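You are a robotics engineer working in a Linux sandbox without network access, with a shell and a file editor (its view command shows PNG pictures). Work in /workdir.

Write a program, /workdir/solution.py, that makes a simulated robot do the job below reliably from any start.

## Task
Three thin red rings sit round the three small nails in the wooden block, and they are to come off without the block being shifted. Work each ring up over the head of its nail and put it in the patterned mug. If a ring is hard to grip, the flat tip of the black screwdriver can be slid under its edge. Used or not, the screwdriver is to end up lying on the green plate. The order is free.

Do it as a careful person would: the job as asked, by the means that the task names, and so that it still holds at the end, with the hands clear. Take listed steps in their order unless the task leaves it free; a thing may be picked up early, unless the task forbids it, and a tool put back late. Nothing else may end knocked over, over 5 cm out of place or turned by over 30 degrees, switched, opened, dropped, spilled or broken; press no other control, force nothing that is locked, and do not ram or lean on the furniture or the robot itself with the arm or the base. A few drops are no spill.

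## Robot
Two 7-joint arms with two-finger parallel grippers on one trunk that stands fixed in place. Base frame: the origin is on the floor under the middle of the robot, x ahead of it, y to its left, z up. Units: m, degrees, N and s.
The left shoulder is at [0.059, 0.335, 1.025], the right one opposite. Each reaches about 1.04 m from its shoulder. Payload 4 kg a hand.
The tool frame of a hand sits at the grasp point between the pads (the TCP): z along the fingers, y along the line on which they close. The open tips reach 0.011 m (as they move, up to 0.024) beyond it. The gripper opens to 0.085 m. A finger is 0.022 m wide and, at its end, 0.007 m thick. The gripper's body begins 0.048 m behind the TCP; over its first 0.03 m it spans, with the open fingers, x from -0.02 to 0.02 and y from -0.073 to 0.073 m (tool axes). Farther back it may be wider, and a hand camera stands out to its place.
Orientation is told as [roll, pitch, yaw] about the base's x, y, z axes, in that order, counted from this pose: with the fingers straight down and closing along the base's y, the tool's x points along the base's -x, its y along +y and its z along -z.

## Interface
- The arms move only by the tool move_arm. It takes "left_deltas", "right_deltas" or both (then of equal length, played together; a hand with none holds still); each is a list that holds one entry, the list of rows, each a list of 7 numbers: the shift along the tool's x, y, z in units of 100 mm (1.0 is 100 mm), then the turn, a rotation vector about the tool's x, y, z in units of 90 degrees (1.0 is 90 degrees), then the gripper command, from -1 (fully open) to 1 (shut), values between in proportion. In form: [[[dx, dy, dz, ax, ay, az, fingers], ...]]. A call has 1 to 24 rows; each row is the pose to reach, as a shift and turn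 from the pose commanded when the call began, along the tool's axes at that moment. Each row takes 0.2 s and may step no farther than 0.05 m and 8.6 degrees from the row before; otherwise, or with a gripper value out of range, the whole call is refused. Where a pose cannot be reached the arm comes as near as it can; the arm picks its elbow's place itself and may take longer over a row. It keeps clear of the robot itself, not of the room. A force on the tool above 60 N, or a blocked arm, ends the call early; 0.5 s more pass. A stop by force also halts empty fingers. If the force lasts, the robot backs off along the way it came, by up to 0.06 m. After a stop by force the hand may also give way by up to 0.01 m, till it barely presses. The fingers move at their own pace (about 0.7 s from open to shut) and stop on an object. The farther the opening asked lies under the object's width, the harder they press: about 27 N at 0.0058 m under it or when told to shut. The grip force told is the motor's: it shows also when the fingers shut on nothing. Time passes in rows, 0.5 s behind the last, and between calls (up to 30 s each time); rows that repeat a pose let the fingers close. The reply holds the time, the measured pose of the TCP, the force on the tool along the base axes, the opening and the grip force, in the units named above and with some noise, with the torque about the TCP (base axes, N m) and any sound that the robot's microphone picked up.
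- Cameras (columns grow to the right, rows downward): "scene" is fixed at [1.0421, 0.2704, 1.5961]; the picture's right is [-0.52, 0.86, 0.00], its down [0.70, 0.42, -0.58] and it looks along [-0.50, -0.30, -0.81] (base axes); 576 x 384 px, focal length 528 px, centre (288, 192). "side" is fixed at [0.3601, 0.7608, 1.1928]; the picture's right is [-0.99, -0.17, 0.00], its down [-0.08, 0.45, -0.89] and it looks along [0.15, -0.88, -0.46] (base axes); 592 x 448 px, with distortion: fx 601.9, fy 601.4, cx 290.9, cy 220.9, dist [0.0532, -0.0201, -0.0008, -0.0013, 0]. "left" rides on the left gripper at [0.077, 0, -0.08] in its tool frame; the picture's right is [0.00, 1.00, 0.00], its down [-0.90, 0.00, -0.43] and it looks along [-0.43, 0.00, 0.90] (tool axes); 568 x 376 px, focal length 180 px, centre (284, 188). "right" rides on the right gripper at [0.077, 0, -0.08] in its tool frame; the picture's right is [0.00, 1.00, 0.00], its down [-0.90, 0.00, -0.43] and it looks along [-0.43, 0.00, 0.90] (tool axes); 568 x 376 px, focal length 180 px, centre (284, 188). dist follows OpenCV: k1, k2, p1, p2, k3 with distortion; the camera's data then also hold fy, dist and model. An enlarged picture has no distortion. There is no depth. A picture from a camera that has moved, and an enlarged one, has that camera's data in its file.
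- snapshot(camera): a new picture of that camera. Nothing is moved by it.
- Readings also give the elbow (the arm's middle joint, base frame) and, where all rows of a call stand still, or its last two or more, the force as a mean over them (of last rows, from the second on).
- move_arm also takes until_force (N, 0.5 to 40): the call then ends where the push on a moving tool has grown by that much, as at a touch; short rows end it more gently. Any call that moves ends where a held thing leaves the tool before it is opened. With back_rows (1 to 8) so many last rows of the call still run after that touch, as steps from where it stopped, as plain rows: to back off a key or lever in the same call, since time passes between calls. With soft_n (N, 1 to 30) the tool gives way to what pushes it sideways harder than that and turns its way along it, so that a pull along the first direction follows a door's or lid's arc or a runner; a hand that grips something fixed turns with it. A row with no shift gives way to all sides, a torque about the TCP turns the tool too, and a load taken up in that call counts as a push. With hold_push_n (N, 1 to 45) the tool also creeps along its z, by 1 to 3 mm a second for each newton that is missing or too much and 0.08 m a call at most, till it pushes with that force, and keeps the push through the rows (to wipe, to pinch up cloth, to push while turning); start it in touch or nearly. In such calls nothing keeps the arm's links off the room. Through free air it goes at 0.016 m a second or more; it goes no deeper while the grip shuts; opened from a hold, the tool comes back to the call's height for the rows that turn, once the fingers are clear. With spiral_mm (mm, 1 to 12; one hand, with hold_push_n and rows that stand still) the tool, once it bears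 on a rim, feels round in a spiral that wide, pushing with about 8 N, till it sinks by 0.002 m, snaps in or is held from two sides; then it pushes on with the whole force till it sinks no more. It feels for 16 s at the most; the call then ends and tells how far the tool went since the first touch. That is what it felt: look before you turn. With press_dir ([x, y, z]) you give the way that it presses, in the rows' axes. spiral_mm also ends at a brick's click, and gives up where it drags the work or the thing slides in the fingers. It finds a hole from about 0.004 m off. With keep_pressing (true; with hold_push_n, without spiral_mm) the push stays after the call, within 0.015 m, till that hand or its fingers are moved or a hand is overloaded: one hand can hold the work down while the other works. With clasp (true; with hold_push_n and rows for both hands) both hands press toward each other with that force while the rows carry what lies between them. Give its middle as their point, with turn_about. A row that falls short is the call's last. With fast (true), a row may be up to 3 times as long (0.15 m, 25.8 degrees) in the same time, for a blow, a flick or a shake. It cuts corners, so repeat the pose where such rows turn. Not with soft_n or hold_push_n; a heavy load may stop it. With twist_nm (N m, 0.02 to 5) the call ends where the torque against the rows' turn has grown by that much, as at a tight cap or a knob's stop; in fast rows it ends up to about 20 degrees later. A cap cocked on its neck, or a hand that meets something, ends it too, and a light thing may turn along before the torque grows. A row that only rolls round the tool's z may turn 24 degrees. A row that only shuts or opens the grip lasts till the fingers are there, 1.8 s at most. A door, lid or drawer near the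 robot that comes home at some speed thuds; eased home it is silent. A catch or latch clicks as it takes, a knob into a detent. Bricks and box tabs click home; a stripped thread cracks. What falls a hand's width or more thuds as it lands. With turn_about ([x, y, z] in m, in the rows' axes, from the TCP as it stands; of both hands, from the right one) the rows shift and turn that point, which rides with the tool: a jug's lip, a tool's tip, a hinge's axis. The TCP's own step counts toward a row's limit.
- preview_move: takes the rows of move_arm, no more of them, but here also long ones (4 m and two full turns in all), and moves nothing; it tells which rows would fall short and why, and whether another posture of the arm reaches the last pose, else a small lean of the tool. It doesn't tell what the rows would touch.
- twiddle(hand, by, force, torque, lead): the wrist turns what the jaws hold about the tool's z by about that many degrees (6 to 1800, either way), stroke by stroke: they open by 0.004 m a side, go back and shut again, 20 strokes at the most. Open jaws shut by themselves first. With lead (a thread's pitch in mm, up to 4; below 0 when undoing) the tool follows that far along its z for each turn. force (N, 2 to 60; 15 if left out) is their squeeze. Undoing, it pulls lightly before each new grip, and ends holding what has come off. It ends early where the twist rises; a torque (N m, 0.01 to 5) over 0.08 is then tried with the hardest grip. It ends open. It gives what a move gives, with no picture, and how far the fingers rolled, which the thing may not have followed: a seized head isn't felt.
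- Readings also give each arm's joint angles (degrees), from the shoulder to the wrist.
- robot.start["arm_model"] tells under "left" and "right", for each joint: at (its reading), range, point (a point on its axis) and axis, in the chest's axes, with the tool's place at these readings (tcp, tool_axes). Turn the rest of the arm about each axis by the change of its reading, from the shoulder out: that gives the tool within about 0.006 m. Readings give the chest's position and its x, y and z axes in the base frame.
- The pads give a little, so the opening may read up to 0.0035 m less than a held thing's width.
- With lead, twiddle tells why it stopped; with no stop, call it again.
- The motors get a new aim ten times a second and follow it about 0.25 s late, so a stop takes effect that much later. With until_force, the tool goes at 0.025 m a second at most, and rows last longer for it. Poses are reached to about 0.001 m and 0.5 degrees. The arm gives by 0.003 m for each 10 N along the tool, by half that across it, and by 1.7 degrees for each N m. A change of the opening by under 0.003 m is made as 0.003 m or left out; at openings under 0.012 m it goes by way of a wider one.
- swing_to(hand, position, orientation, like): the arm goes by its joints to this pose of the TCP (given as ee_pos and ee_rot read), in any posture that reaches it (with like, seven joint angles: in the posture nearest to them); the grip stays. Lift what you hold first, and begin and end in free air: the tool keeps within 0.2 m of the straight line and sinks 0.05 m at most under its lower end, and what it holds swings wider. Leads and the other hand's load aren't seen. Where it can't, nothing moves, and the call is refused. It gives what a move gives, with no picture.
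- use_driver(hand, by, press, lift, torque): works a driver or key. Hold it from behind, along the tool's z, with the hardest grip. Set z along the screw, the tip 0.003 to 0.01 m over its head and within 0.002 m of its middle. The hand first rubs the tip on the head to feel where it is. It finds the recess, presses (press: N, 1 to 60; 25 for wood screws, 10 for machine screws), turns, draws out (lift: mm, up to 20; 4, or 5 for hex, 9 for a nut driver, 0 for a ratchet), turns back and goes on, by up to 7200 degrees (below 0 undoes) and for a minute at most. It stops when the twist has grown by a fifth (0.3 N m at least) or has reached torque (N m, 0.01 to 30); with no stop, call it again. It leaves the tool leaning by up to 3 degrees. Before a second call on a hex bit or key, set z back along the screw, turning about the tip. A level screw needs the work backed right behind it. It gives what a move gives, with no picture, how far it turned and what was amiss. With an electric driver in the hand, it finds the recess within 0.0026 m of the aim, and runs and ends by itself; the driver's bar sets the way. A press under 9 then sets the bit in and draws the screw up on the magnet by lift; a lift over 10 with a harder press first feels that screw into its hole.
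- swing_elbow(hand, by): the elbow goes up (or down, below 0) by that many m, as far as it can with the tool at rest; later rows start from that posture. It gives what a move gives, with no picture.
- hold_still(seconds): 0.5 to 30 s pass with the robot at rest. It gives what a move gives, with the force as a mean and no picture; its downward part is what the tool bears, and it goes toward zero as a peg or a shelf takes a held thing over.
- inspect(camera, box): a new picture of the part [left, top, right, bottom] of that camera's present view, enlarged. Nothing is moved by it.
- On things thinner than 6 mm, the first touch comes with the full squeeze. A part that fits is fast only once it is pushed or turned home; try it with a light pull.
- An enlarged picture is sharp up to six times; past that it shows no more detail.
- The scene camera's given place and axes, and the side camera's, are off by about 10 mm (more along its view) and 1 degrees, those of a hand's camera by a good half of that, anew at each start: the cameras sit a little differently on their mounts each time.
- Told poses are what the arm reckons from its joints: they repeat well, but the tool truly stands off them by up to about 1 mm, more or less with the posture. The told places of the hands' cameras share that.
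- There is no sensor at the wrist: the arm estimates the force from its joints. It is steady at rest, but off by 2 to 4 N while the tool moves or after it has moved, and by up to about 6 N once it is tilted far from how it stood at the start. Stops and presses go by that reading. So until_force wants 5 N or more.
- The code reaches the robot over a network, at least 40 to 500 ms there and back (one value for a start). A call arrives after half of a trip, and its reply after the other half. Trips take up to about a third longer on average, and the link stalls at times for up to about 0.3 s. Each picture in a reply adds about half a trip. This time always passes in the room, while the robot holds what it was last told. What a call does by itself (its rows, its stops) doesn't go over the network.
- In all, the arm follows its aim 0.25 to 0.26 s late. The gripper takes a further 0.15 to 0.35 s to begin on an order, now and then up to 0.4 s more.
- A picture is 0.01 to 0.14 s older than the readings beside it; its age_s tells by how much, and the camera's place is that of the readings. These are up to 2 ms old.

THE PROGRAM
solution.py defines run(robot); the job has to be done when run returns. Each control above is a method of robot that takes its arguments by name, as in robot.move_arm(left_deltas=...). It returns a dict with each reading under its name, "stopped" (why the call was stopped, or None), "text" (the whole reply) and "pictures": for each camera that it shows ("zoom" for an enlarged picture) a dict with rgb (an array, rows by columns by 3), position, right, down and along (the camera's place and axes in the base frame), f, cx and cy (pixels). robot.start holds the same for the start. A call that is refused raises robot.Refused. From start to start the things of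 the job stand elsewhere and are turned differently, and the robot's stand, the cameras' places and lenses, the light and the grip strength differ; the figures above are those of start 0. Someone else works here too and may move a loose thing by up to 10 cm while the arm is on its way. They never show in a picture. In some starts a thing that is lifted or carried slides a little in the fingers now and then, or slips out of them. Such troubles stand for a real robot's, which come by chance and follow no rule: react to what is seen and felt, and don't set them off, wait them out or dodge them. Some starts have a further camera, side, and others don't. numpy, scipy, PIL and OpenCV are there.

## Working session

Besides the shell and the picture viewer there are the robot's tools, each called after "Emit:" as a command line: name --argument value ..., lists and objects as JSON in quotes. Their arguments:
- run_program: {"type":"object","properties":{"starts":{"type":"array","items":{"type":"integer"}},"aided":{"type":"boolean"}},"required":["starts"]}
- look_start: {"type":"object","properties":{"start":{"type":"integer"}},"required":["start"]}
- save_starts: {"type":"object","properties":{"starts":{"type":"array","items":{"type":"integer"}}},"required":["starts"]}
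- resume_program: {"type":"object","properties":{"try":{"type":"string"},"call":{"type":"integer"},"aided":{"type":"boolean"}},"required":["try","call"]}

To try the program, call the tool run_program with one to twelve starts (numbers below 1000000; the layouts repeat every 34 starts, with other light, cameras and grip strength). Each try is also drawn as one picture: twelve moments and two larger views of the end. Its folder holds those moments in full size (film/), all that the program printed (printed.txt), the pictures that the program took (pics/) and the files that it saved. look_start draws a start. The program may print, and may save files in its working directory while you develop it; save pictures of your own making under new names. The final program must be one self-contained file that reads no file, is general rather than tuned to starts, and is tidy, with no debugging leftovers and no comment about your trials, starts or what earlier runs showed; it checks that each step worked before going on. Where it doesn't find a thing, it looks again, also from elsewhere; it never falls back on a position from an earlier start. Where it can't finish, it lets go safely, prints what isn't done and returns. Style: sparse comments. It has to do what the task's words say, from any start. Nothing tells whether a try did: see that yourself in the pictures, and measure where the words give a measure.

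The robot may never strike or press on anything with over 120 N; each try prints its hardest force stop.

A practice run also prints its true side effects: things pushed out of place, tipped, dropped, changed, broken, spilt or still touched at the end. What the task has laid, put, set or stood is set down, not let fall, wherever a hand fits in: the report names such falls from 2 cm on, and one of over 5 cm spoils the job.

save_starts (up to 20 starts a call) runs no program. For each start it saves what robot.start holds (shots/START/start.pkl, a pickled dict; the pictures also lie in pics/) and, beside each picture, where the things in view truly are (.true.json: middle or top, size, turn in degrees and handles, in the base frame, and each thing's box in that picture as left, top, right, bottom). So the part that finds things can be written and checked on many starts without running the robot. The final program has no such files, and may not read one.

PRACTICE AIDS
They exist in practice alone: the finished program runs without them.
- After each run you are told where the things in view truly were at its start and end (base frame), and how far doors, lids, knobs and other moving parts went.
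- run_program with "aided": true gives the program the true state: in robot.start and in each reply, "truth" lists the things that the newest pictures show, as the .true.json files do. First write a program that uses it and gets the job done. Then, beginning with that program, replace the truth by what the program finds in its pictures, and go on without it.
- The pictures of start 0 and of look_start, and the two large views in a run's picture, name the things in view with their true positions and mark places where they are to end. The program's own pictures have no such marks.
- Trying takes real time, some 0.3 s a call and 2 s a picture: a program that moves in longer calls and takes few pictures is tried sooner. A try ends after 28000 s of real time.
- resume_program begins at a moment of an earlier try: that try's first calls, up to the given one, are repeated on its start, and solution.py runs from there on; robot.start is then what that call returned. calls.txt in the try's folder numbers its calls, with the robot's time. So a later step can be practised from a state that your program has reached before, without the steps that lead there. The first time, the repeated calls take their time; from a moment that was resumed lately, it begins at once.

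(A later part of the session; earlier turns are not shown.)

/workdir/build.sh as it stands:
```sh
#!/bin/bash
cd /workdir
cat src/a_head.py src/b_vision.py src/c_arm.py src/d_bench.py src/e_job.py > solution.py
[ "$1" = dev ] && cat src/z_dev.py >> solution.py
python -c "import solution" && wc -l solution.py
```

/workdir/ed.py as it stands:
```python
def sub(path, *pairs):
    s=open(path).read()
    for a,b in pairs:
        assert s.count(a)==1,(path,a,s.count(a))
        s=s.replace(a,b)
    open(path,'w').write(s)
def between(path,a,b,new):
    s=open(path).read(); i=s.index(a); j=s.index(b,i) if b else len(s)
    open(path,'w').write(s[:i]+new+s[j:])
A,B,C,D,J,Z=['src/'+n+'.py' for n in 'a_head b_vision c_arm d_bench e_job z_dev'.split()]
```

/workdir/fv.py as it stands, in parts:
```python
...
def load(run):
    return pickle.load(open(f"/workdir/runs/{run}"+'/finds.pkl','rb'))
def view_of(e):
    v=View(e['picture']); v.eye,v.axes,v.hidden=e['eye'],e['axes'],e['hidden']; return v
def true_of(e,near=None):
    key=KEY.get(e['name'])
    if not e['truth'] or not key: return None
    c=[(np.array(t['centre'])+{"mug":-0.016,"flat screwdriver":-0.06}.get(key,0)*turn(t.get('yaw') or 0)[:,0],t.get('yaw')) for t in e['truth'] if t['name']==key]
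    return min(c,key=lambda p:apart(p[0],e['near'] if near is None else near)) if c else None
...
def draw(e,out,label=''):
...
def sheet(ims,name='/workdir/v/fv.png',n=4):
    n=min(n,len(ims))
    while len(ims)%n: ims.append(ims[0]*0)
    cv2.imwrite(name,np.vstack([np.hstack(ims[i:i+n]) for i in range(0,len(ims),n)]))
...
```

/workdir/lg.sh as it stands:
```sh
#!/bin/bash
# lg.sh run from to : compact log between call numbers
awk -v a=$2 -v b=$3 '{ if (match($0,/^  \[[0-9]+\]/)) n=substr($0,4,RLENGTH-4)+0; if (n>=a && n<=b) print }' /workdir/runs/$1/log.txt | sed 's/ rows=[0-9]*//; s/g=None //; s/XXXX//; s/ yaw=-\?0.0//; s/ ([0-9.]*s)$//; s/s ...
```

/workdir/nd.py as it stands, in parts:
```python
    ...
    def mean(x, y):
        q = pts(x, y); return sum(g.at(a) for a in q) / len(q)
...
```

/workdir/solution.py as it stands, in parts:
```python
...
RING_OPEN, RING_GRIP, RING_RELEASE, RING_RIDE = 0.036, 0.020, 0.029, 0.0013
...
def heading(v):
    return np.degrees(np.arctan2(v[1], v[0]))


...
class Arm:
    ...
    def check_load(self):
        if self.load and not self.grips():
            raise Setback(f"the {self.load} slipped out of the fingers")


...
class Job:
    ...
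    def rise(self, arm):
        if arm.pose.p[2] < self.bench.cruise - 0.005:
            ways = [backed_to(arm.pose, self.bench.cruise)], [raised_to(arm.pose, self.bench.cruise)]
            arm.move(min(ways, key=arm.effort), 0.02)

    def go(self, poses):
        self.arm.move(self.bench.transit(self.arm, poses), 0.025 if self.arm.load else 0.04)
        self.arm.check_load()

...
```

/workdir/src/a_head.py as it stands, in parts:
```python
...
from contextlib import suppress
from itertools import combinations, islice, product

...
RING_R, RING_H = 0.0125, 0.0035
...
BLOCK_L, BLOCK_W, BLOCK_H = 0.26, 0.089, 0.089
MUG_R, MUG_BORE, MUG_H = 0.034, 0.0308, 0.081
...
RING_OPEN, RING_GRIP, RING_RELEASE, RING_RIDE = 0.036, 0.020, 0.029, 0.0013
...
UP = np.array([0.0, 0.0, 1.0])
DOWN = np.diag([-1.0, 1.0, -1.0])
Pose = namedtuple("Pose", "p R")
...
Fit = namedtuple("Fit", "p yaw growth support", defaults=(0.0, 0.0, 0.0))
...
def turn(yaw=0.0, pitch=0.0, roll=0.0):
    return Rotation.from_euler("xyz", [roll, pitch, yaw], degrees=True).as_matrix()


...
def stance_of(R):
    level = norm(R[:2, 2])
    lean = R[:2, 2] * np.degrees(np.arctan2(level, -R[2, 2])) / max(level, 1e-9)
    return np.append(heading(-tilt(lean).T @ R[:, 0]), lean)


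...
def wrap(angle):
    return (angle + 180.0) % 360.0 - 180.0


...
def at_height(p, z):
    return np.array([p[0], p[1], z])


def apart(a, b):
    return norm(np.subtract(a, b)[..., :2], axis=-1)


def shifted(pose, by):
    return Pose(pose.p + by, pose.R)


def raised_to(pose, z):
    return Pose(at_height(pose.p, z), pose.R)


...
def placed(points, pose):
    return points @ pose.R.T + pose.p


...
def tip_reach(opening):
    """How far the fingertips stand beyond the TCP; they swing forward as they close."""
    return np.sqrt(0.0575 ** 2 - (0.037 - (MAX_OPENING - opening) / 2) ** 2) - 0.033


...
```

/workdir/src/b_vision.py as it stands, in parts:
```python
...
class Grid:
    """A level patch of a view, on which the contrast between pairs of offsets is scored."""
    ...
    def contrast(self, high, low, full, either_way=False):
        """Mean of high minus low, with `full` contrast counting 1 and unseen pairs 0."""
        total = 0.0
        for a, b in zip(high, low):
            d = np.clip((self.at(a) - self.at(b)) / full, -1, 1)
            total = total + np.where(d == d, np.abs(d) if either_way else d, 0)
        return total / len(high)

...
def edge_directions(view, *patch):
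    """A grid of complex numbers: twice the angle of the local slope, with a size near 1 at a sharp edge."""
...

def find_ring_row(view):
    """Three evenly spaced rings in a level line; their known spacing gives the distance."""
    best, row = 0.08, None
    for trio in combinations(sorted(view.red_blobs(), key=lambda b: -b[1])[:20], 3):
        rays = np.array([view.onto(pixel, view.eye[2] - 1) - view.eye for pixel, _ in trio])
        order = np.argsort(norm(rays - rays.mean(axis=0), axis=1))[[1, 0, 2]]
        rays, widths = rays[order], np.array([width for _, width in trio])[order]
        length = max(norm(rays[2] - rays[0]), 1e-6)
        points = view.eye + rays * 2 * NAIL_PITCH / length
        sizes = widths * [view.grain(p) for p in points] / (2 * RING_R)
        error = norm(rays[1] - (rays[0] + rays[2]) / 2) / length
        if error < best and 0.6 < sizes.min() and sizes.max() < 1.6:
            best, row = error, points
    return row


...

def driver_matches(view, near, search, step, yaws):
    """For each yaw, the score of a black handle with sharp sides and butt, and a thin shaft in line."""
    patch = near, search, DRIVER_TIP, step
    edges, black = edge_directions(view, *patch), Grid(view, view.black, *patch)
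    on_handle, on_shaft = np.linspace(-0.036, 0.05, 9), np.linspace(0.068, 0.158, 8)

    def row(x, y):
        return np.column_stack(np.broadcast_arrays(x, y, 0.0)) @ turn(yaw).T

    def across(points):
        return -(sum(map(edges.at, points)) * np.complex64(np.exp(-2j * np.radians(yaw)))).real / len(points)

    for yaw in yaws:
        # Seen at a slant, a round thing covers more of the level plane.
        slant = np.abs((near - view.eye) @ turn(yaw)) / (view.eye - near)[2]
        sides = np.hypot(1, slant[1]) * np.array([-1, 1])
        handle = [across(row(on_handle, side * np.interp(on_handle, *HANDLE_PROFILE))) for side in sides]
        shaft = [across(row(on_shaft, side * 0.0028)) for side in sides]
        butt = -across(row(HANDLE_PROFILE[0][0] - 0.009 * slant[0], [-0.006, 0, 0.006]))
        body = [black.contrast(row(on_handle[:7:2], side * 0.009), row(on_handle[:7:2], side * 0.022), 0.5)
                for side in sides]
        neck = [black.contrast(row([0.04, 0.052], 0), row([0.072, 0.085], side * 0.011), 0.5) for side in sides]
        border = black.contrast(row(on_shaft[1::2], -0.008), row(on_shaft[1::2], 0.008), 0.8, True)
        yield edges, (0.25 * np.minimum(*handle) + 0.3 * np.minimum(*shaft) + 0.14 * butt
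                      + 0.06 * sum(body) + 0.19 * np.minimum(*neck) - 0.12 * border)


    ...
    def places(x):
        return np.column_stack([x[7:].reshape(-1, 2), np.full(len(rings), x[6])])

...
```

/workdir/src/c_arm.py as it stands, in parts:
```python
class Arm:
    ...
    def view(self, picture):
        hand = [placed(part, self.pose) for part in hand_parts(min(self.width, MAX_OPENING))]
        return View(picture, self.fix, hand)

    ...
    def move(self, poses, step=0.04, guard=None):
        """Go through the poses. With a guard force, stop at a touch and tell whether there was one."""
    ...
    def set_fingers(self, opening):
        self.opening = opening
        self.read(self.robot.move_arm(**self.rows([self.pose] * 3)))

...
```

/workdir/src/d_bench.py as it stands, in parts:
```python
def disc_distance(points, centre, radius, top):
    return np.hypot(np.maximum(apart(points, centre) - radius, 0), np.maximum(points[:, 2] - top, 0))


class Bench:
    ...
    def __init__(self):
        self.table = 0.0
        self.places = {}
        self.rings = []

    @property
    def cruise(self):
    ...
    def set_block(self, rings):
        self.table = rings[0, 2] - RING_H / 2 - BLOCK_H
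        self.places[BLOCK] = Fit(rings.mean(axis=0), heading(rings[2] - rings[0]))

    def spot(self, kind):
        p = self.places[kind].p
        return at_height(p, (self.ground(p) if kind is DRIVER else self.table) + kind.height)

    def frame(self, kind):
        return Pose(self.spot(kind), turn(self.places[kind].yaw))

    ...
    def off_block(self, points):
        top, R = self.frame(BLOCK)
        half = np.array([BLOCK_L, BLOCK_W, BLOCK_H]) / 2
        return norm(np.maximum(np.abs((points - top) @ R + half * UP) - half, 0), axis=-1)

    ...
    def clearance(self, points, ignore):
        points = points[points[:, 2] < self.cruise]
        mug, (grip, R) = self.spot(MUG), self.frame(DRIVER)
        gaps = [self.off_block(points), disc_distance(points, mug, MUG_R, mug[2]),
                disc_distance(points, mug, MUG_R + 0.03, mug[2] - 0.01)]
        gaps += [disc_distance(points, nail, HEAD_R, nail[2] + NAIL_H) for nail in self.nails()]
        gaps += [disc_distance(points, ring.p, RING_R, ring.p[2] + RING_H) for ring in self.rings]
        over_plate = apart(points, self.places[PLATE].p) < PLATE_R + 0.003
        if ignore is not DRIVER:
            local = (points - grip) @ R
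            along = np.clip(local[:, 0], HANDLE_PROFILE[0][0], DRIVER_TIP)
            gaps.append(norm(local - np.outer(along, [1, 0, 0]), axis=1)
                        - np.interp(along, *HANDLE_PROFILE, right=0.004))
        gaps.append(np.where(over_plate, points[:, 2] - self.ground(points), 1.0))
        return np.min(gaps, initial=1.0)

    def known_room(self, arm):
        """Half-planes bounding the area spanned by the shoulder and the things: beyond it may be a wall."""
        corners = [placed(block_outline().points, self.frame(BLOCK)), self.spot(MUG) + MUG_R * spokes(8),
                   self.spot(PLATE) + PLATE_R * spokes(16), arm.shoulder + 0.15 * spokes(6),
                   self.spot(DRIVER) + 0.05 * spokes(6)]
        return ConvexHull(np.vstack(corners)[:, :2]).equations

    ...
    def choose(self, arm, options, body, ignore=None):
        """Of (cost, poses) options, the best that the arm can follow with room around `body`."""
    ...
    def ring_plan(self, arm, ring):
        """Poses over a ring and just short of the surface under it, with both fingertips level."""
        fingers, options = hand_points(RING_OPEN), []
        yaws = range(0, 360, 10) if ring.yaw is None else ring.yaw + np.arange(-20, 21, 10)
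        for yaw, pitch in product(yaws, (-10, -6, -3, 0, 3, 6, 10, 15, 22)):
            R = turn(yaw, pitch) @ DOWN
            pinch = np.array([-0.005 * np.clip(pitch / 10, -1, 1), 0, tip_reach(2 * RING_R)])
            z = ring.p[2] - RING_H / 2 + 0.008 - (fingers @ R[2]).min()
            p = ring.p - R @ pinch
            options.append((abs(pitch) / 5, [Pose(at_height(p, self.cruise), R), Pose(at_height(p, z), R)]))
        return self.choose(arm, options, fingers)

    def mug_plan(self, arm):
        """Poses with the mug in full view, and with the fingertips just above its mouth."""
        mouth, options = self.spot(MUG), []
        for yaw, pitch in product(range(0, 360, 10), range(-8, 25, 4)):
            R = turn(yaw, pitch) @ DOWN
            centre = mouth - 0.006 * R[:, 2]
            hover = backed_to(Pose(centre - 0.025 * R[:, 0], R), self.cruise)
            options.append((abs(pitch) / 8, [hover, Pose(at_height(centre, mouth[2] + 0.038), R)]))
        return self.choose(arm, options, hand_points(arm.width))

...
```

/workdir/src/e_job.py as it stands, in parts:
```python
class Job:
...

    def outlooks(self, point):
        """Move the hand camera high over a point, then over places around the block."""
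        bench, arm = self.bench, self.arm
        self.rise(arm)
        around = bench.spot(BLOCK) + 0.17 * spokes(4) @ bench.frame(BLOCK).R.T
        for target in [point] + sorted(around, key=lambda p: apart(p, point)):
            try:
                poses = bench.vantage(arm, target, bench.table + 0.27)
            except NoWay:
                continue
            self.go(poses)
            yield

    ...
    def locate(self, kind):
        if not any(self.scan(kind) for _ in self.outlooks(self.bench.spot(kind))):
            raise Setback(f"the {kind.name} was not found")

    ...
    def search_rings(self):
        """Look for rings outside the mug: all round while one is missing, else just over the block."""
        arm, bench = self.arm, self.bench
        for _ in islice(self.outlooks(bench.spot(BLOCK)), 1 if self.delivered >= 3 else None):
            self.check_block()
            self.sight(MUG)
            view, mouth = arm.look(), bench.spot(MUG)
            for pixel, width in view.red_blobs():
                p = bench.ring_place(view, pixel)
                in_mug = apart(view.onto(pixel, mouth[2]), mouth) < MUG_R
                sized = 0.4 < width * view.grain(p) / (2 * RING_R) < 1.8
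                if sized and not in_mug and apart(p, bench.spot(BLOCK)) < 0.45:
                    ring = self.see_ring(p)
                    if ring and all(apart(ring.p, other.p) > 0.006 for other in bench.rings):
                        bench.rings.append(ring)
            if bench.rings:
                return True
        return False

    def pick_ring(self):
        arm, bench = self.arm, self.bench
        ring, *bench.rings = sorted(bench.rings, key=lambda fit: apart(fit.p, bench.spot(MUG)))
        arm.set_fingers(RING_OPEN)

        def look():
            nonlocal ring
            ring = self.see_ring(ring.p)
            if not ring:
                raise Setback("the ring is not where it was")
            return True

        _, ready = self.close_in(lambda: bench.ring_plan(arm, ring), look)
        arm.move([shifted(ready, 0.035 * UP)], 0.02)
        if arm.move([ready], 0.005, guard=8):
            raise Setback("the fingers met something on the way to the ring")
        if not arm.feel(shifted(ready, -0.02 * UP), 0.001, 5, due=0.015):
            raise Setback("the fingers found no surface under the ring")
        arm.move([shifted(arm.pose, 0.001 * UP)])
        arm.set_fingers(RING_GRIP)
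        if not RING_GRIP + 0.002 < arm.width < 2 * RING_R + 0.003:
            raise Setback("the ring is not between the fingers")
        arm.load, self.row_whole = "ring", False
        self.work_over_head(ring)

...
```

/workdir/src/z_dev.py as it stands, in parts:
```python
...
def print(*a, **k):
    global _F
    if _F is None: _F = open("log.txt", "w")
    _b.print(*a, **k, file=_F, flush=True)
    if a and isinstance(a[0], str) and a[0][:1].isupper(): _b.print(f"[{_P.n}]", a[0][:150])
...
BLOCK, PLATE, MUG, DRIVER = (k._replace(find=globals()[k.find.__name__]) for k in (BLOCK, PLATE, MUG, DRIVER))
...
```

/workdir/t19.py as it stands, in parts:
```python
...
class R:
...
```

```bash
cd /workdir && cat > t22.py <<'E'
from fv import *
import glob,os
S=[]
for f in sorted(glob.glob('runs/0[12]*/finds.pkl')):
    if int(f[5:8])<14: continue
    try: L=pickle.load(open(f,'rb'))
    except Exception: continue
    got=[]
    for e in L:
        if e['name']=='find_mug' and e['out'] is not None and e['truth'] and e['search']>=0.02:
            p=e['out'][0]; h=e['eye'][2]-p[2]; a=apart(e['eye'],p)/h
            t=true_of(e)
            if t is not None and a<0.6 and h>0.17 and len(got)<2: got.append(dict(e,run=f[5:-10],yaw=t[1],a=a,h=h,truth=None))
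    S+=got; del L
pickle.dump(S,open('exp/mugs.pkl','wb')); print(len(S))
sheet([draw(e,e['out'],f"{e['run']} {e['yaw']}") for e in S[::max(1,len(S)//12)][:12]])
E
python t22.py
```

```text
46
```

View /workdir/v/fv.png

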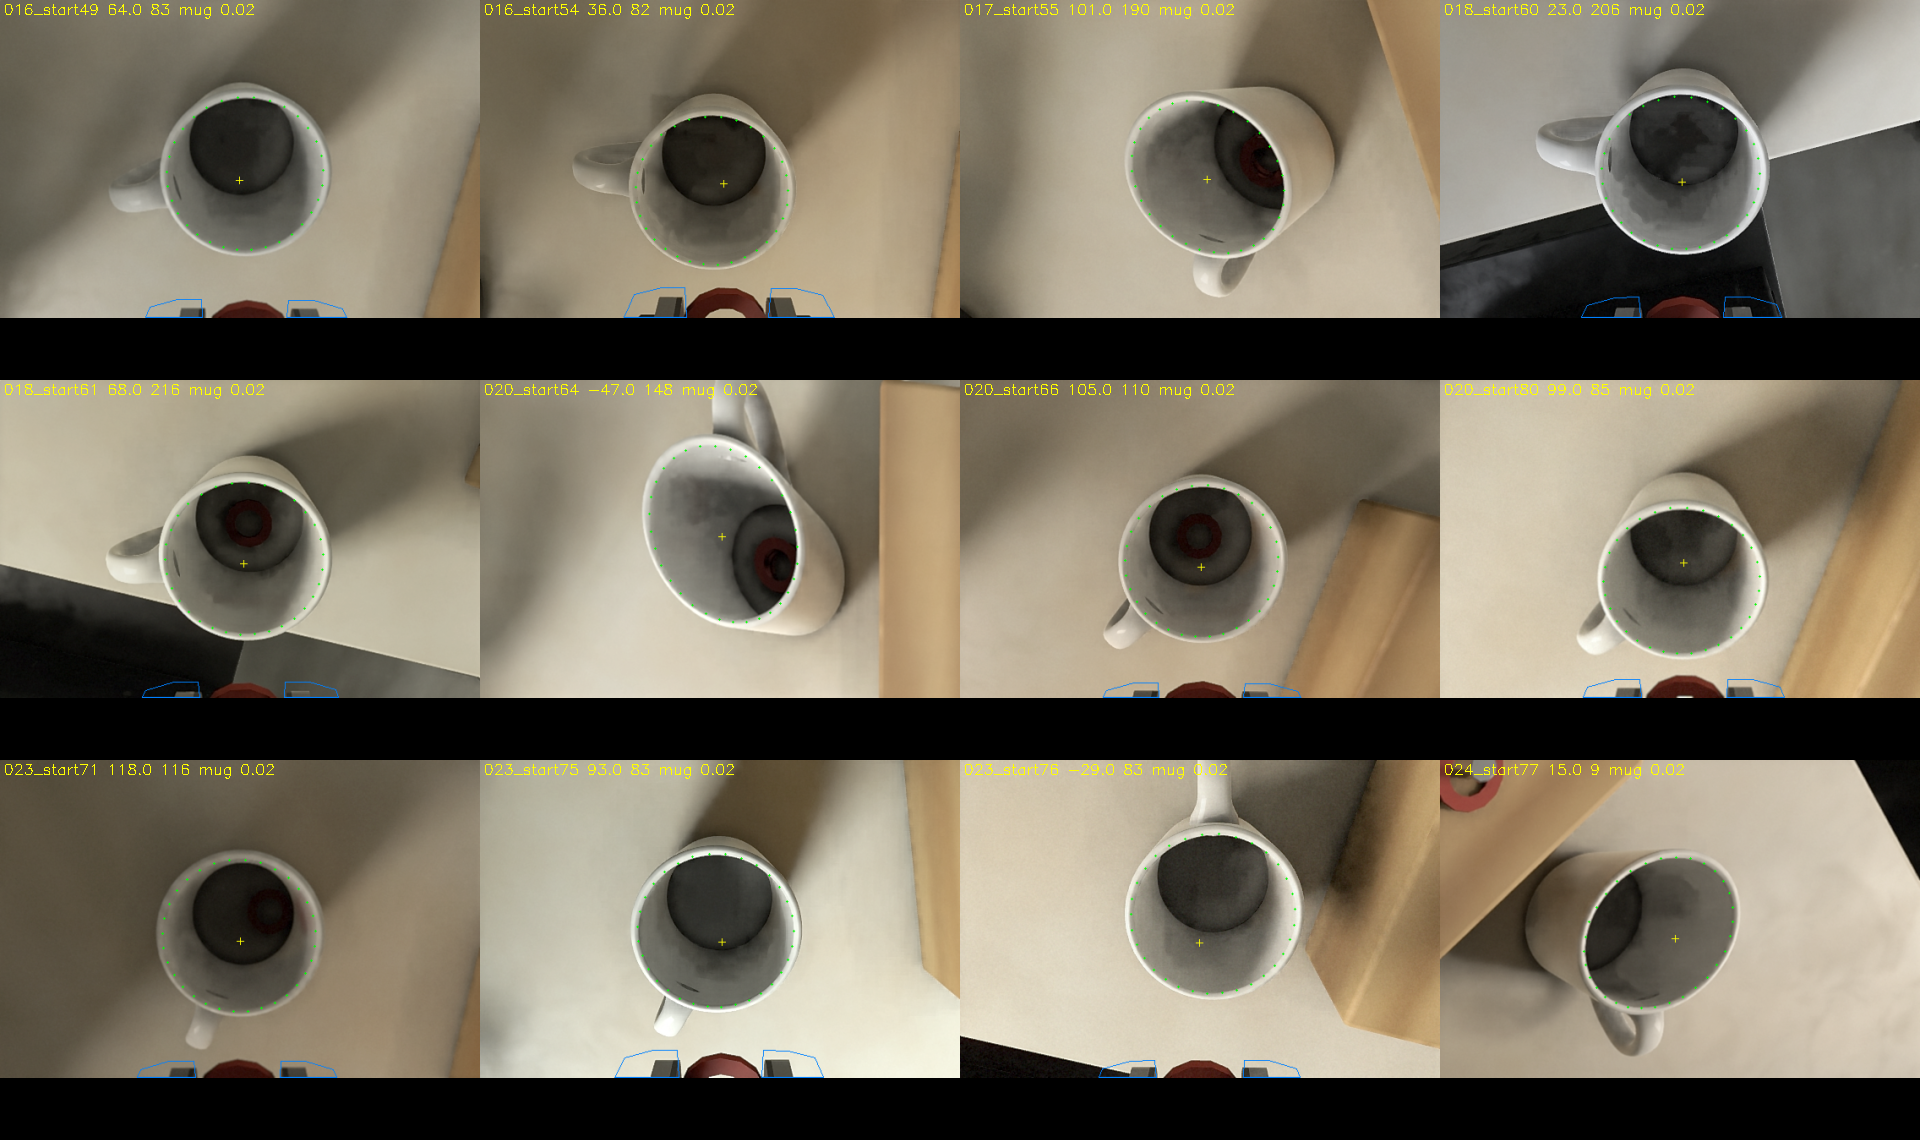

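```bash
cd /workdir && cat > t23.py <<'E'
from fv import *
S=pickle.load(open('exp/mugs.pkl','rb'))
def mug_handle(view, mouth, dz=0.012, w=0.006, k=1.0):
    patch = mouth - dz * UP, 0, 0.07, 0.001
    edges, pale = edge_directions(view, *patch), Grid(view, view.light + 3*view.grey, *patch)
    def score(yaw):
        def row(y):
            return np.array([(x, y, 0) for x in np.linspace(0.042, 0.056, 6)]) @ turn(yaw).T
        sharp = [-(sum(map(edges.at, row(side))) * np.exp(-2j * np.radians(yaw))).real / 6 for side in (-w, w)]
        body = [pale.contrast(row(0), row(side), 0.3) for side in (-0.014, 0.014)]
        return (np.minimum(*sharp) + k * np.minimum(*body)).item()
    sc={y:score(y) for y in range(0,360,3)}
    b=max(sc,key=sc.get)
    return b,sc[b],max(v for y,v in sc.items() if abs(wrap(y-b))>25)
for dz,w,k in ((0.012,0.006,0),(0.012,0.006,1),(0.016,0.0055,1),(0.016,0.0055,2),(0.02,0.0055,1)):
    out=[]
    for e in S:
        b,s,s2=mug_handle(view_of(e),e['out'][0],dz,w,k); out.append((wrap(b-e['yaw']),s,s2,e['a']))
    out=np.array(out); ok=np.abs(out[:,0])<12
    print(dz,w,k,'ok',ok.sum(),len(ok),'sd',out[ok,0].std().round(1),'min s',np.sort(out[ok,1])[:4].round(2),'max other',np.sort(out[ok,2])[-3:].round(2),'bad',out[~ok].round(2).tolist())
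E
python t23.py
```

```text
0.012 0.006 0 ok 37 46 sd 1.1 min s [0.27 0.32 0.33 0.34] max other [0.41 0.42 0.43] bad [[-58.0, 0.06, 0.0, 0.36], [110.0, 0.03, 0.02, 0.37], [34.0, 0.63, 0.6, 0.33], [34.0, 0.63, 0.61, 0.34], [-13.0, 0.47, 0.02, 0.45], [55.0, 0.77, 0.69, 0.32], [55.0, 0.66, 0.66, 0.32], [150.0, 0.19, 0.13, 0.42], [147.0, 0.29, 0.07, 0.42]]
0.012 0.006 1 ok 39 46 sd 1.2 min s [0.96 0.99 0.99 1.03] max other [1.17 1.38 1.4 ] bad [[143.0, 0.21, 0.2, 0.36], [92.0, 0.17, 0.12, 0.37], [16.0, 0.46, 0.25, 0.48], [39.0, 0.25, 0.11, 0.42], [39.0, 0.24, 0.1, 0.42], [-12.0, 0.85, 0.48, 0.31], [-12.0, 0.83, 0.5, 0.3]]
0.016 0.0055 1 ok 38 46 sd 2.5 min s [0.49 0.53 0.81 1.11] max other [1.18 1.2  1.25] bad [[140.0, 0.21, 0.08, 0.36], [143.0, 0.14, 0.05, 0.37], [-89.0, 1.0, 0.92, 0.6], [16.0, 0.47, 0.13, 0.48], [39.0, 0.19, 0.13, 0.42], [39.0, 0.28, 0.1, 0.42], [-15.0, 0.81, 0.45, 0.31], [-15.0, 0.89, 0.44, 0.3]]
0.016 0.0055 2 ok 38 46 sd 2.6 min s [0.86 0.93 1.29 1.93] max other [2.18 2.18 2.25] bad [[143.0, 0.45, 0.26, 0.36], [143.0, 0.32, 0.24, 0.37], [-89.0, 1.9, 1.65, 0.6], [16.0, 0.97, 0.47, 0.48], [39.0, 0.5, 0.13, 0.42], [39.0, 0.67, 0.1, 0.42], [-15.0, 1.62, 0.92, 0.31], [-15.0, 1.8, 0.9, 0.3]]
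0.02 0.0055 1 ok 38 46 sd 3.9 min s [0.15 0.28 0.44 0.71] max other [1.1  1.12 1.13] bad [[140.0, 0.27, 0.14, 0.36], [140.0, 0.1, 0.07, 0.37], [-86.0, 1.05, 0.48, 0.6], [19.0, 0.48, 0.01, 0.48], [36.0, 0.26, 0.17, 0.42], [39.0, 0.29, 0.09, 0.42], [-15.0, 0.56, 0.39, 0.31], [-15.0, 0.56, 0.43, 0.3]]
```

```bash
cd /workdir && cat exp/faults.txt; python - <<'E'
from ed import *
sub(B,('''def driver_matches(''','''def find_mug_handle(view, mouth):
    """The heading of a pale bar with sharp sides that stands off the mug's wall, if it is plain to see."""
    patch = mouth - 0.012 * UP, 0, 0.07, 0.001
    edges, pale = edge_directions(view, *patch), Grid(view, view.light + 3 * view.grey, *patch)
    along, scores = np.linspace(0.042, 0.056, 6), {}
    for yaw in range(0, 360, 3):
        sharp = [edge_along(edges, line(along, y, yaw), yaw) for y in (-0.006, 0.006)]
        body = [pale.contrast(line(along, 0, yaw), line(along, y, yaw), 0.3) for y in (-0.014, 0.014)]
        scores[yaw] = np.min(sharp) + np.min(body)
    yaw = max(scores, key=scores.get)
    return yaw if scores[yaw] > 0.9 else None


def driver_matches('''),
('''def find_ring_row(''','''def edge_along(edges, points, yaw):
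    """How well edges at these offsets run in the direction `yaw`; negative where they run across it."""
    return -(sum(map(edges.at, points)) * np.complex64(np.exp(-2j * np.radians(yaw)))).real / len(points)


def line(x, y, yaw):
    return np.column_stack(np.broadcast_arrays(x, y, 0.0)) @ turn(yaw).T


def find_ring_row('''),
('''
    def row(x, y):
        return np.column_stack(np.broadcast_arrays(x, y, 0.0)) @ turn(yaw).T

    def across(points):
        return -(sum(map(edges.at, points)) * np.complex64(np.exp(-2j * np.radians(yaw)))).real / len(points)

    for yaw in yaws:
''','''    for yaw in yaws:
        row, straight = partial(line, yaw=yaw), partial(edge_along, edges, yaw=yaw)
'''),("handle = [across(","handle = [straight("),("shaft = [across(","shaft = [straight("),("butt = -across(","butt = -straight("))
sub(A,("from itertools","from functools import partial\nfrom itertools"))
sub(D,('''        self.rings = []
''','''        self.rings = []
        self.mug_handle = None
'''),
('''        gaps = [self.off_block(points), disc_distance(points, mug, MUG_R, mug[2]),
                disc_distance(points, mug, MUG_R + 0.03, mug[2] - 0.01)]
''','''        handle = mug, MUG_R + 0.03
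        if self.mug_handle is not None:
            handle = mug + (MUG_R + 0.015) * turn(self.mug_handle)[:, 0], 0.015
        gaps = [self.off_block(points), disc_distance(points, mug, MUG_R, mug[2]),
                disc_distance(points, *handle, mug[2] - 0.01)]
'''),
('''    def known_room(''','''    def hides(self, point, eye):
        sight, mug = np.linspace(point, eye, 16)[2:], self.spot(MUG)
        return min(self.off_block(sight).min(), disc_distance(sight, mug, MUG_R, mug[2]).min()) < 0.008

    def known_room('''),
('''            p = ring.p - R @ pinch
            options.append((abs(pitch) / 5, [Pose(at_height(p, self.cruise), R), Pose(at_height(p, z), R)]))
''','''            hover = Pose(at_height(ring.p - R @ pinch, self.cruise), R)
            if not self.hides(ring.p, placed(arm.mount.p, hover)):
                options.append((abs(pitch) / 5, [hover, raised_to(hover, z)]))
'''),
("centre - 0.025 * R[:, 0]","centre - 0.014 * R[:, 0]"))
sub(J,('''    def outlooks(self, point):
        """Move the hand camera high over a point, then over places around the block."""''','''    def outlooks(self, *points):
        """Move the hand camera high over the points, then over places around the block."""'''),
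("for target in [point] + sorted(around, key=lambda p: apart(p, point)):","for target in [*points, *sorted(around, key=lambda p: apart(p, points[-1]))]:"),
("islice(self.outlooks(bench.spot(BLOCK)), 1","islice(self.outlooks(bench.spot(BLOCK), bench.spot(MUG)), 1"),
('''        arm.set_fingers(RING_OPEN)

        def look():''','''        arm.set_fingers(RING_OPEN)
        bench.mug_handle = None
        if ring.p[2] < bench.spot(MUG)[2] - 0.02 and apart(ring.p, bench.spot(MUG)) < 0.1:
            self.locate(MUG)
            bench.mug_handle = find_mug_handle(arm.look(bench.spot(MUG), 0.08), bench.spot(MUG))

        def look():'''),
("arm.move([shifted(ready, 0.035 * UP)], 0.02)","arm.move([raised_to(ready, bench.cruise - 0.012)], 0.02)"))
E
./build.sh dev
cat > t24.py <<'E'
from t19 import *
import json,glob
def truth(n):
    T={}
    for f in glob.glob(f'shots/{n}/pics/*.true.json'):
        d=json.load(open(f))
        for t in (d['things'] if isinstance(d,dict) else d): T.setdefault(t['name'],[]).append(t)
    return T
def bench_for(n):
    job=Job(R(n)); b=job.bench; T=truth(n)
    rings=np.unique(np.array([t['centre'] for t in T['hose washer']]),axis=0)
    rings=rings[np.argsort(norm(rings-rings.mean(0),axis=1))[[1,0,2]]]
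    b.set_block(rings)
    m=T['mug'][0]; b.places[MUG]=Fit(np.array(m['centre'])-0.016*turn(m['yaw'])[:,0])
    b.places[PLATE]=Fit(np.array(T['plate'][0]['centre']))
    d=T['flat screwdriver'][0]; b.places[DRIVER]=Fit(np.array(d['centre'])-0.06*turn(d['yaw'])[:,0],d['yaw'])
    return job,b,m['yaw']
if __name__=="__main__":
  for n in sys.argv[1:]:
    job,b,yaw=bench_for(n); b.places[DRIVER]=b.places[PLATE]; b.mug_handle=yaw
    arm=min(job.arms,key=lambda a:apart(a.shoulder,b.spot(MUG)))
    for d in (0.047,0.06,0.08):
        s=''
        for a in range(0,360,20):
            p=at_height(b.spot(MUG)+d*turn(yaw+a)[:,0],b.table+RING_H/2)
            if b.off_block(p)<RING_R: s+='  B'; continue
            try: s+='%3d'%norm(stance_of(b.ring_plan(arm,Fit(p,None))[-1].R)[1:])
            except NoWay: s+='  -'
        print(n,d,s)
    s=''
    for side in (-1,1):
      for d in (0.0128,0.02,0.04):
        p=at_height(b.spot(BLOCK)+side*(BLOCK_W/2+d)*b.frame(BLOCK).R[:,1],b.table+RING_H/2)
        try: s+='%3d'%norm(stance_of(b.ring_plan(arm,Fit(p,None))[-1].R)[1:])
        except NoWay: s+='  -'
    print(n,'block',s)
E
time python t24.py 4 9 18
```

```text
_FAULTS = [(0.0048, 0), (-0.005, 0), (0.0048, 0), (0, 0.0048)]
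_off = Job.off_nail
def _faulty(self, ring):
    out = _off(self, ring)
    if _FAULTS and ring.yaw is None and out.any():
        f = _FAULTS.pop(0); print("FAULT", f); out = out + self.arm.pose.R[:, :2] @ f
    return out
Job.off_nail = _faulty
_feel = Arm.feel
_SKIP = [2]
def _nofeel(self, goal, step, guard):
    if guard == 8 and _sys._getframe(1).f_code.co_name == "work_over_head" and _SKIP[0] > 0:
        _SKIP[0] -= 1; self.move([shifted(self.pose, -0.004 * UP)]); return True
    return _feel(self, goal, step, guard)
Arm.feel = _nofeel
1307 solution.py
4 0.047   -  -  -  - 10 10 10 10  9  -  9 10 10 10 10  -  -  -
4 0.06   3  -  -  3  3  3  3  3  3  9  2  3  3  3  3  3  6  -
4 0.08   6  6  6  0  0  0  0  0  0  0  0  0  0  0  0  0  3  6
4 block   -  3  0  -  -  6
9 0.047   -  -  -  -  -  -  -  -  -  -  -  -  -  -  -  -  -  -
9 0.06   0  -  6  2  9  9  9  9  -  B  B  B  B  -  -  -  6  -
9 0.08   0  0  0  0  0  0  0  0  0  B  B  B  B  B  -  0  0  0
9 block   - 22  0  - 22  6
18 0.047   -  -  -  -  -  -  -  B  B  B  -  -  -  -  -  -  -  -
18 0.06   0  -  6  9  9  -  B  B  B  B  B  -  -  0  3  3  6  -
18 0.08   0  0  0  0  0  0  B  B  B  B  B  - 22  0  0  0  0  0
18 block   -  -  0  -  - 15
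real	1m27.889s
user	1m27.855s
sys	0m0.120s
```

```bash
cd /workdir && python - <<'E'
from ed import *
between(D,'        for yaw, pitch in product(yaws, (-10','        return self.choose(arm, options, fingers)\n\n    def mug_plan','''        for yaw, pitch in product(yaws, (-10, -6, -3, 0, 3, 6, 10, 15, 22)):
            R = turn(yaw, pitch) @ DOWN
            if self.hides(ring.p, at_height(ring.p, self.cruise) + R @ arm.mount.p):
                continue
            lowest = (fingers @ R[2]).min()
            for along_pad in (0.0, -0.006, 0.006):
                pinch = R @ [along_pad, 0, tip_reach(RING_OPEN)]
                cost = abs(pitch) / 5 + abs(along_pad) / 0.004 + (pinch[2] - lowest) / 0.001
                ready = Pose(at_height(ring.p - pinch, ring.p[2] - RING_H / 2 + 0.008 - lowest), R)
                if pinch[2] - lowest < 0.0022:
                    options.append((cost, [raised_to(ready, self.cruise), ready]))
''')
E
./build.sh dev; time python t24.py 4 9 18
```

```text
1311 solution.py
4 0.047   -  -  -  3  3 10 10 10  9  6  9 10 10 10  3  3  -  -
4 0.06   3  -  -  0  0  0  0  0  0  0  0  0  0  0  0  0  0  -
4 0.08   6  6  6  0  0  0  0  0  0  0  0  0  0  0  0  0  3  6
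4 block   3  3  0  -  -  6
9 0.047   2  -  -  2  6  6  6  6  -  -  -  -  -  -  -  -  -  -
9 0.06   0  6  6  0  0  0  0  6  2  B  B  B  B  -  -  -  0  6
9 0.08   0  0  0  0  0  0  0  0  0  B  B  B  B  B  -  0  0  0
9 block   -  3  0  -  3  0
18 0.047   3  -  -  6  -  -  -  B  B  B  -  -  -  9  6  3  -  -
18 0.06   0  6  6  6  0  6  B  B  B  B  B  -  -  0  0  0  6  6
18 0.08   0  0  0  0  0  0  B  B  B  B  B  - 22  0  0  0  0  0
18 block   -  3  0  -  - 22
real	2m30.029s
user	2m29.648s
sys	0m0.100s
```

```bash
cd /workdir && ./build.sh dev && cat >> solution.py <<'E'
def _stock(self):
    b = self.bench
    b.set_block(np.array([[0.3606, -0.2712, 0.7477], [0.36, -0.3514, 0.7477], [0.3595, -0.4313, 0.7477]]))
    b.places[MUG] = Fit(np.array([0.7, -0.488, 0.74]), support=0.7); b.places[PLATE] = Fit(np.array([0.366, -0.672, 0.68]))
    b.places[DRIVER] = Fit(np.array([0.246, -0.221, 0.67]), -103.0)
    self.arms[1].fix = np.r_[np.array([-2.9, 0.5, 6.8]) / 1000, np.radians([-0.09, 0.36, 0.25])]
    self.row_whole = False
Job.take_stock = _stock
Job.put_driver_on_plate = lambda self: None
E
```

```text
1311 solution.py
```

Emit:
resume_program --try "023_start72" --call 198 --aided true

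```text
start 72: the program ran to its end; ended at 327 s after 97 calls; force stops 0; side effects: none; picture: runs/027_start72/film.png
truly, at the start (base frame, m): hose washer middle [0.36, -0.27, 0.749], turned 180.0 degrees; mug middle [0.715, -0.492, 0.698], turned -20.0 degrees; hose washer middle [0.36, -0.35, 0.749], turned 180.0 degrees; hose washer middle [0.36, -0.43, 0.749], turned -135.0 degrees; flat screwdriver middle [0.241, -0.368, 0.673], turned -102.0 degrees; plate middle [0.367, -0.672, 0.669], turned -84.0 degrees; kettle plug middle [0.56, -0.801, 1.16], turned 180.0 degrees; kettle cord middle [0.638, -0.689, 0.787]; first nail middle [0.36, -0.27, 0.761], slid to 0.0 (shut 0.0, open 0.022); third nail middle [0.36, -0.43, 0.761], slid to 0.0 (shut 0.0, open 0.022); second nail middle [0.36, -0.35, 0.761], slid to 0.0 (shut 0.0, open 0.022); microwave time dial middle [0.473, 0.126, 0.597], turned to -0.0 degrees (shut 0.0, open 330.0); blocking with nails middle [0.36, -0.35, 0.702], turned 180.0 degrees; plywood board middle [0.58, -0.45, 0.649], turned 180.0 degrees
truly, at the end (base frame, m): hose washer middle [0.702, -0.487, 0.673], turned 125.0 degrees; mug middle [0.715, -0.492, 0.698], turned -20.0 degrees; hose washer middle [0.701, -0.486, 0.669], turned 177.0 degrees; hose washer middle [0.701, -0.486, 0.666], turned 99.0 degrees; flat screwdriver middle [0.234, -0.274, 0.673], turned -102.0 degrees; plate middle [0.367, -0.672, 0.669], turned -84.0 degrees; second nail middle [0.36, -0.35, 0.761], slid to 0.0 (shut 0.0, open 0.022); first nail middle [0.36, -0.27, 0.761], slid to -0.0 (shut 0.0, open 0.022); third nail middle [0.36, -0.43, 0.761], slid to 0.0 (shut 0.0, open 0.022); blocking with nails middle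 [0.36, -0.35, 0.702], turned -180.0 degrees; soda cup middle [0.58, 0.525, 0.815], turned 180.0 degrees; takeout box middle [0.62, 0.31, 0.76], turned -90.0 degrees; kettle lid middle [0.784, -0.296, 0.873], turned to -0.0 degrees (shut 0.0, open 82.0)
truly, parts that move: first nail slides from 0 (shut) to 22 (open) mm: 0 at the start, 0 to 0 on the way, -0 at the end; third nail slides from 0 (shut) to 22 (open) mm: 0 at the start, 0 to 0 on the way, 0 at the end; second nail slides from 0 (shut) to 22 (open) mm: 0 at the start, 0 to 0 on the way, 0 at the end; microwave time dial turns from 0 (shut) to 330 (open) degrees: -0 at the start, -0 to -0 on the way, -0 at the end; microwave start button slides from 0 (shut) to 2 (open) mm: -0 at the start, -0 to -0 on the way, -0 at the end; kettle switch turns from 0 (shut) to 14 (open) degrees: 0 at the start, 0 to 0 on the way, 0 at the end; kettle lid turns from 0 (shut) to 82 (open) degrees: -0 at the start, -0 to -0 on the way, -0 at the end
```

```bash
cd /workdir && ./lg.sh 027_start72 0 24 150 | grep -v "find_block\|find_mug"; ./build.sh dev && cat > exp/drop.txt <<'E'
_drop = Job.drop_ring
_SPOTS = [("mug", 0.052, 0), ("block", 0.022, 0), ("mug", 0.06, 75), ("mug", 0.056, -80)]
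def _faulty(self):
    if _SPOTS:
        what, d, a = _SPOTS.pop(0); b, arm = self.bench, self.arm
        away = turn(heading(b.spot(MUG) - b.spot(BLOCK)) + a)[:, 0]
        side = b.frame(BLOCK).R[:, 1]; side = side * np.sign(side @ (arm.shoulder - b.spot(BLOCK)))
        p = b.spot(MUG) + d * away if what == "mug" else b.spot(BLOCK) + (BLOCK_W / 2 + d) * side
        print("FAULT drop at", np.round(p, 3))
        self.rise(arm); self.go([Pose(at_height(p, b.cruise - 0.02), arm.pose.R)])
        arm.set_fingers(0.03); arm.set_fingers(RING_GRIP); arm.check_load()
    _drop(self)
Job.drop_ring = _faulty
E
cat exp/drop.txt >> solution.py
```

```text
search_rings []
  vantage: [ 0.3177 -0.3667  0.927 ] stance [-160.    0.    0.]
  [2] t=210.7 r p=[0.318, -0.3665, 0.9269] r=[-0.1, -0.1, -160.2] F=[1.1, -1.8, 0.1] w=0.0848 f=0.0 j7=28.0
  [7] find_ring s=0.015 -> [ 0.3604 -0.4316  0.7477] gr=-0.2 sup=0.95 ERR [-0.6 -1.6]
  [8] find_ring s=0.015 -> [ 0.3601 -0.3506  0.7477] gr=-0.2 sup=1.00 ERR [ 0.1 -1.6]
  [9] find_ring s=0.015 -> [ 0.3607 -0.2714  0.7477] gr=-0.3 sup=1.00 ERR [ 0.7 -1.4]
pick_ring []
  [10] t=214.1 r p=[0.3184, -0.3669, 0.9274] r=[-0.3, -0.2, -160.3] F=[1.2, -1.6, 0.6] w=0.0364 f=0.0 j7=28.2
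  ring_plan: [ 0.3604 -0.4316  0.7771] stance [-170.    0.    0.]
  [12] t=215.9 r p=[0.3603, -0.4316, 0.8233] r=[0.1, -0.2, -169.6] F=[1.5, -1.1, 1.7] w=0.0364 f=0.1 j7=30.1
  [13] find_ring s=0.015 -> [ 0.3612 -0.4317  0.7477] gr=-0.2 sup=0.88 ERR [ 0.2 -1.7]
  ring_plan: [ 0.3612 -0.4317  0.7771] stance [-170.    0.    0.]
  [15] t=217.3 r p=[0.3614, -0.4315, 0.8121] r=[-0.1, 0.3, -170.1] F=[1.1, -1.1, 1.0] w=0.0364 f=0.0 j7=30.6
  [16] t=219.5 r g=8 p=[0.3608, -0.4318, 0.7774] r=[0.2, -0.2, -170.0] F=[2.1, -0.2, 0.6] w=0.0364 f=0.0 j7=30.2
  [17] t=222.2 r g=5 p=[0.3617, -0.4318, 0.7698] r=[0.2, -0.1, -170.0] F=[0.9, -1.2, 0.6] w=0.0364 f=0.0 j7=30.2 STOP  11 : touch
  [18] t=223.0 r p=[0.3619, -0.4319, 0.7708] r=[0.2, -0.1, -170.0] F=[0.6, -1.0, 0.1] w=0.0364 f=0.0 j7=30.2
  [19] t=225.0 r p=[0.3622, -0.4317, 0.7708] r=[0.0, 0.1, -170.0] F=[0.5, -1.5, -0.6] w=0.0245 f=13.9 j7=30.5
  [20] find_ring s=0.005 -> [ 0.3613 -0.4327  0.749 ] gr=-0.2 sup=0.68 ERR [ 0.3 -1.7]
  [20] find_nail_head s=0.008 -> [ 0.3612 -0.4311  0.7695]
  [21] t=226.7 r p=[0.3618, -0.4304, 0.7777] r=[0.0, 0.1, -170.0] F=[-0.1, -1.9, -0.7] w=0.0245 f=14.2 j7=30.3
  [22] t=229.3 r g=6 p=[0.3617, -0.4302, 0.8044] r=[0.0, 0.2, -170.0] F=[2.0, -0.4, 0.0] w=0.0245 f=13.7 j7=30.0
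drop_ring []
  [23] t=230.3 r p=[0.3618, -0.4303, 0.8247] r=[0.1, 0.2, -170.0] F=[1.5, -0.7, 1.6] w=0.0245 f=14.4 j7=29.8
  mug_plan: [ 0.7   -0.488  0.776] stance [60.  0.  0.]
1311 solution.py
```

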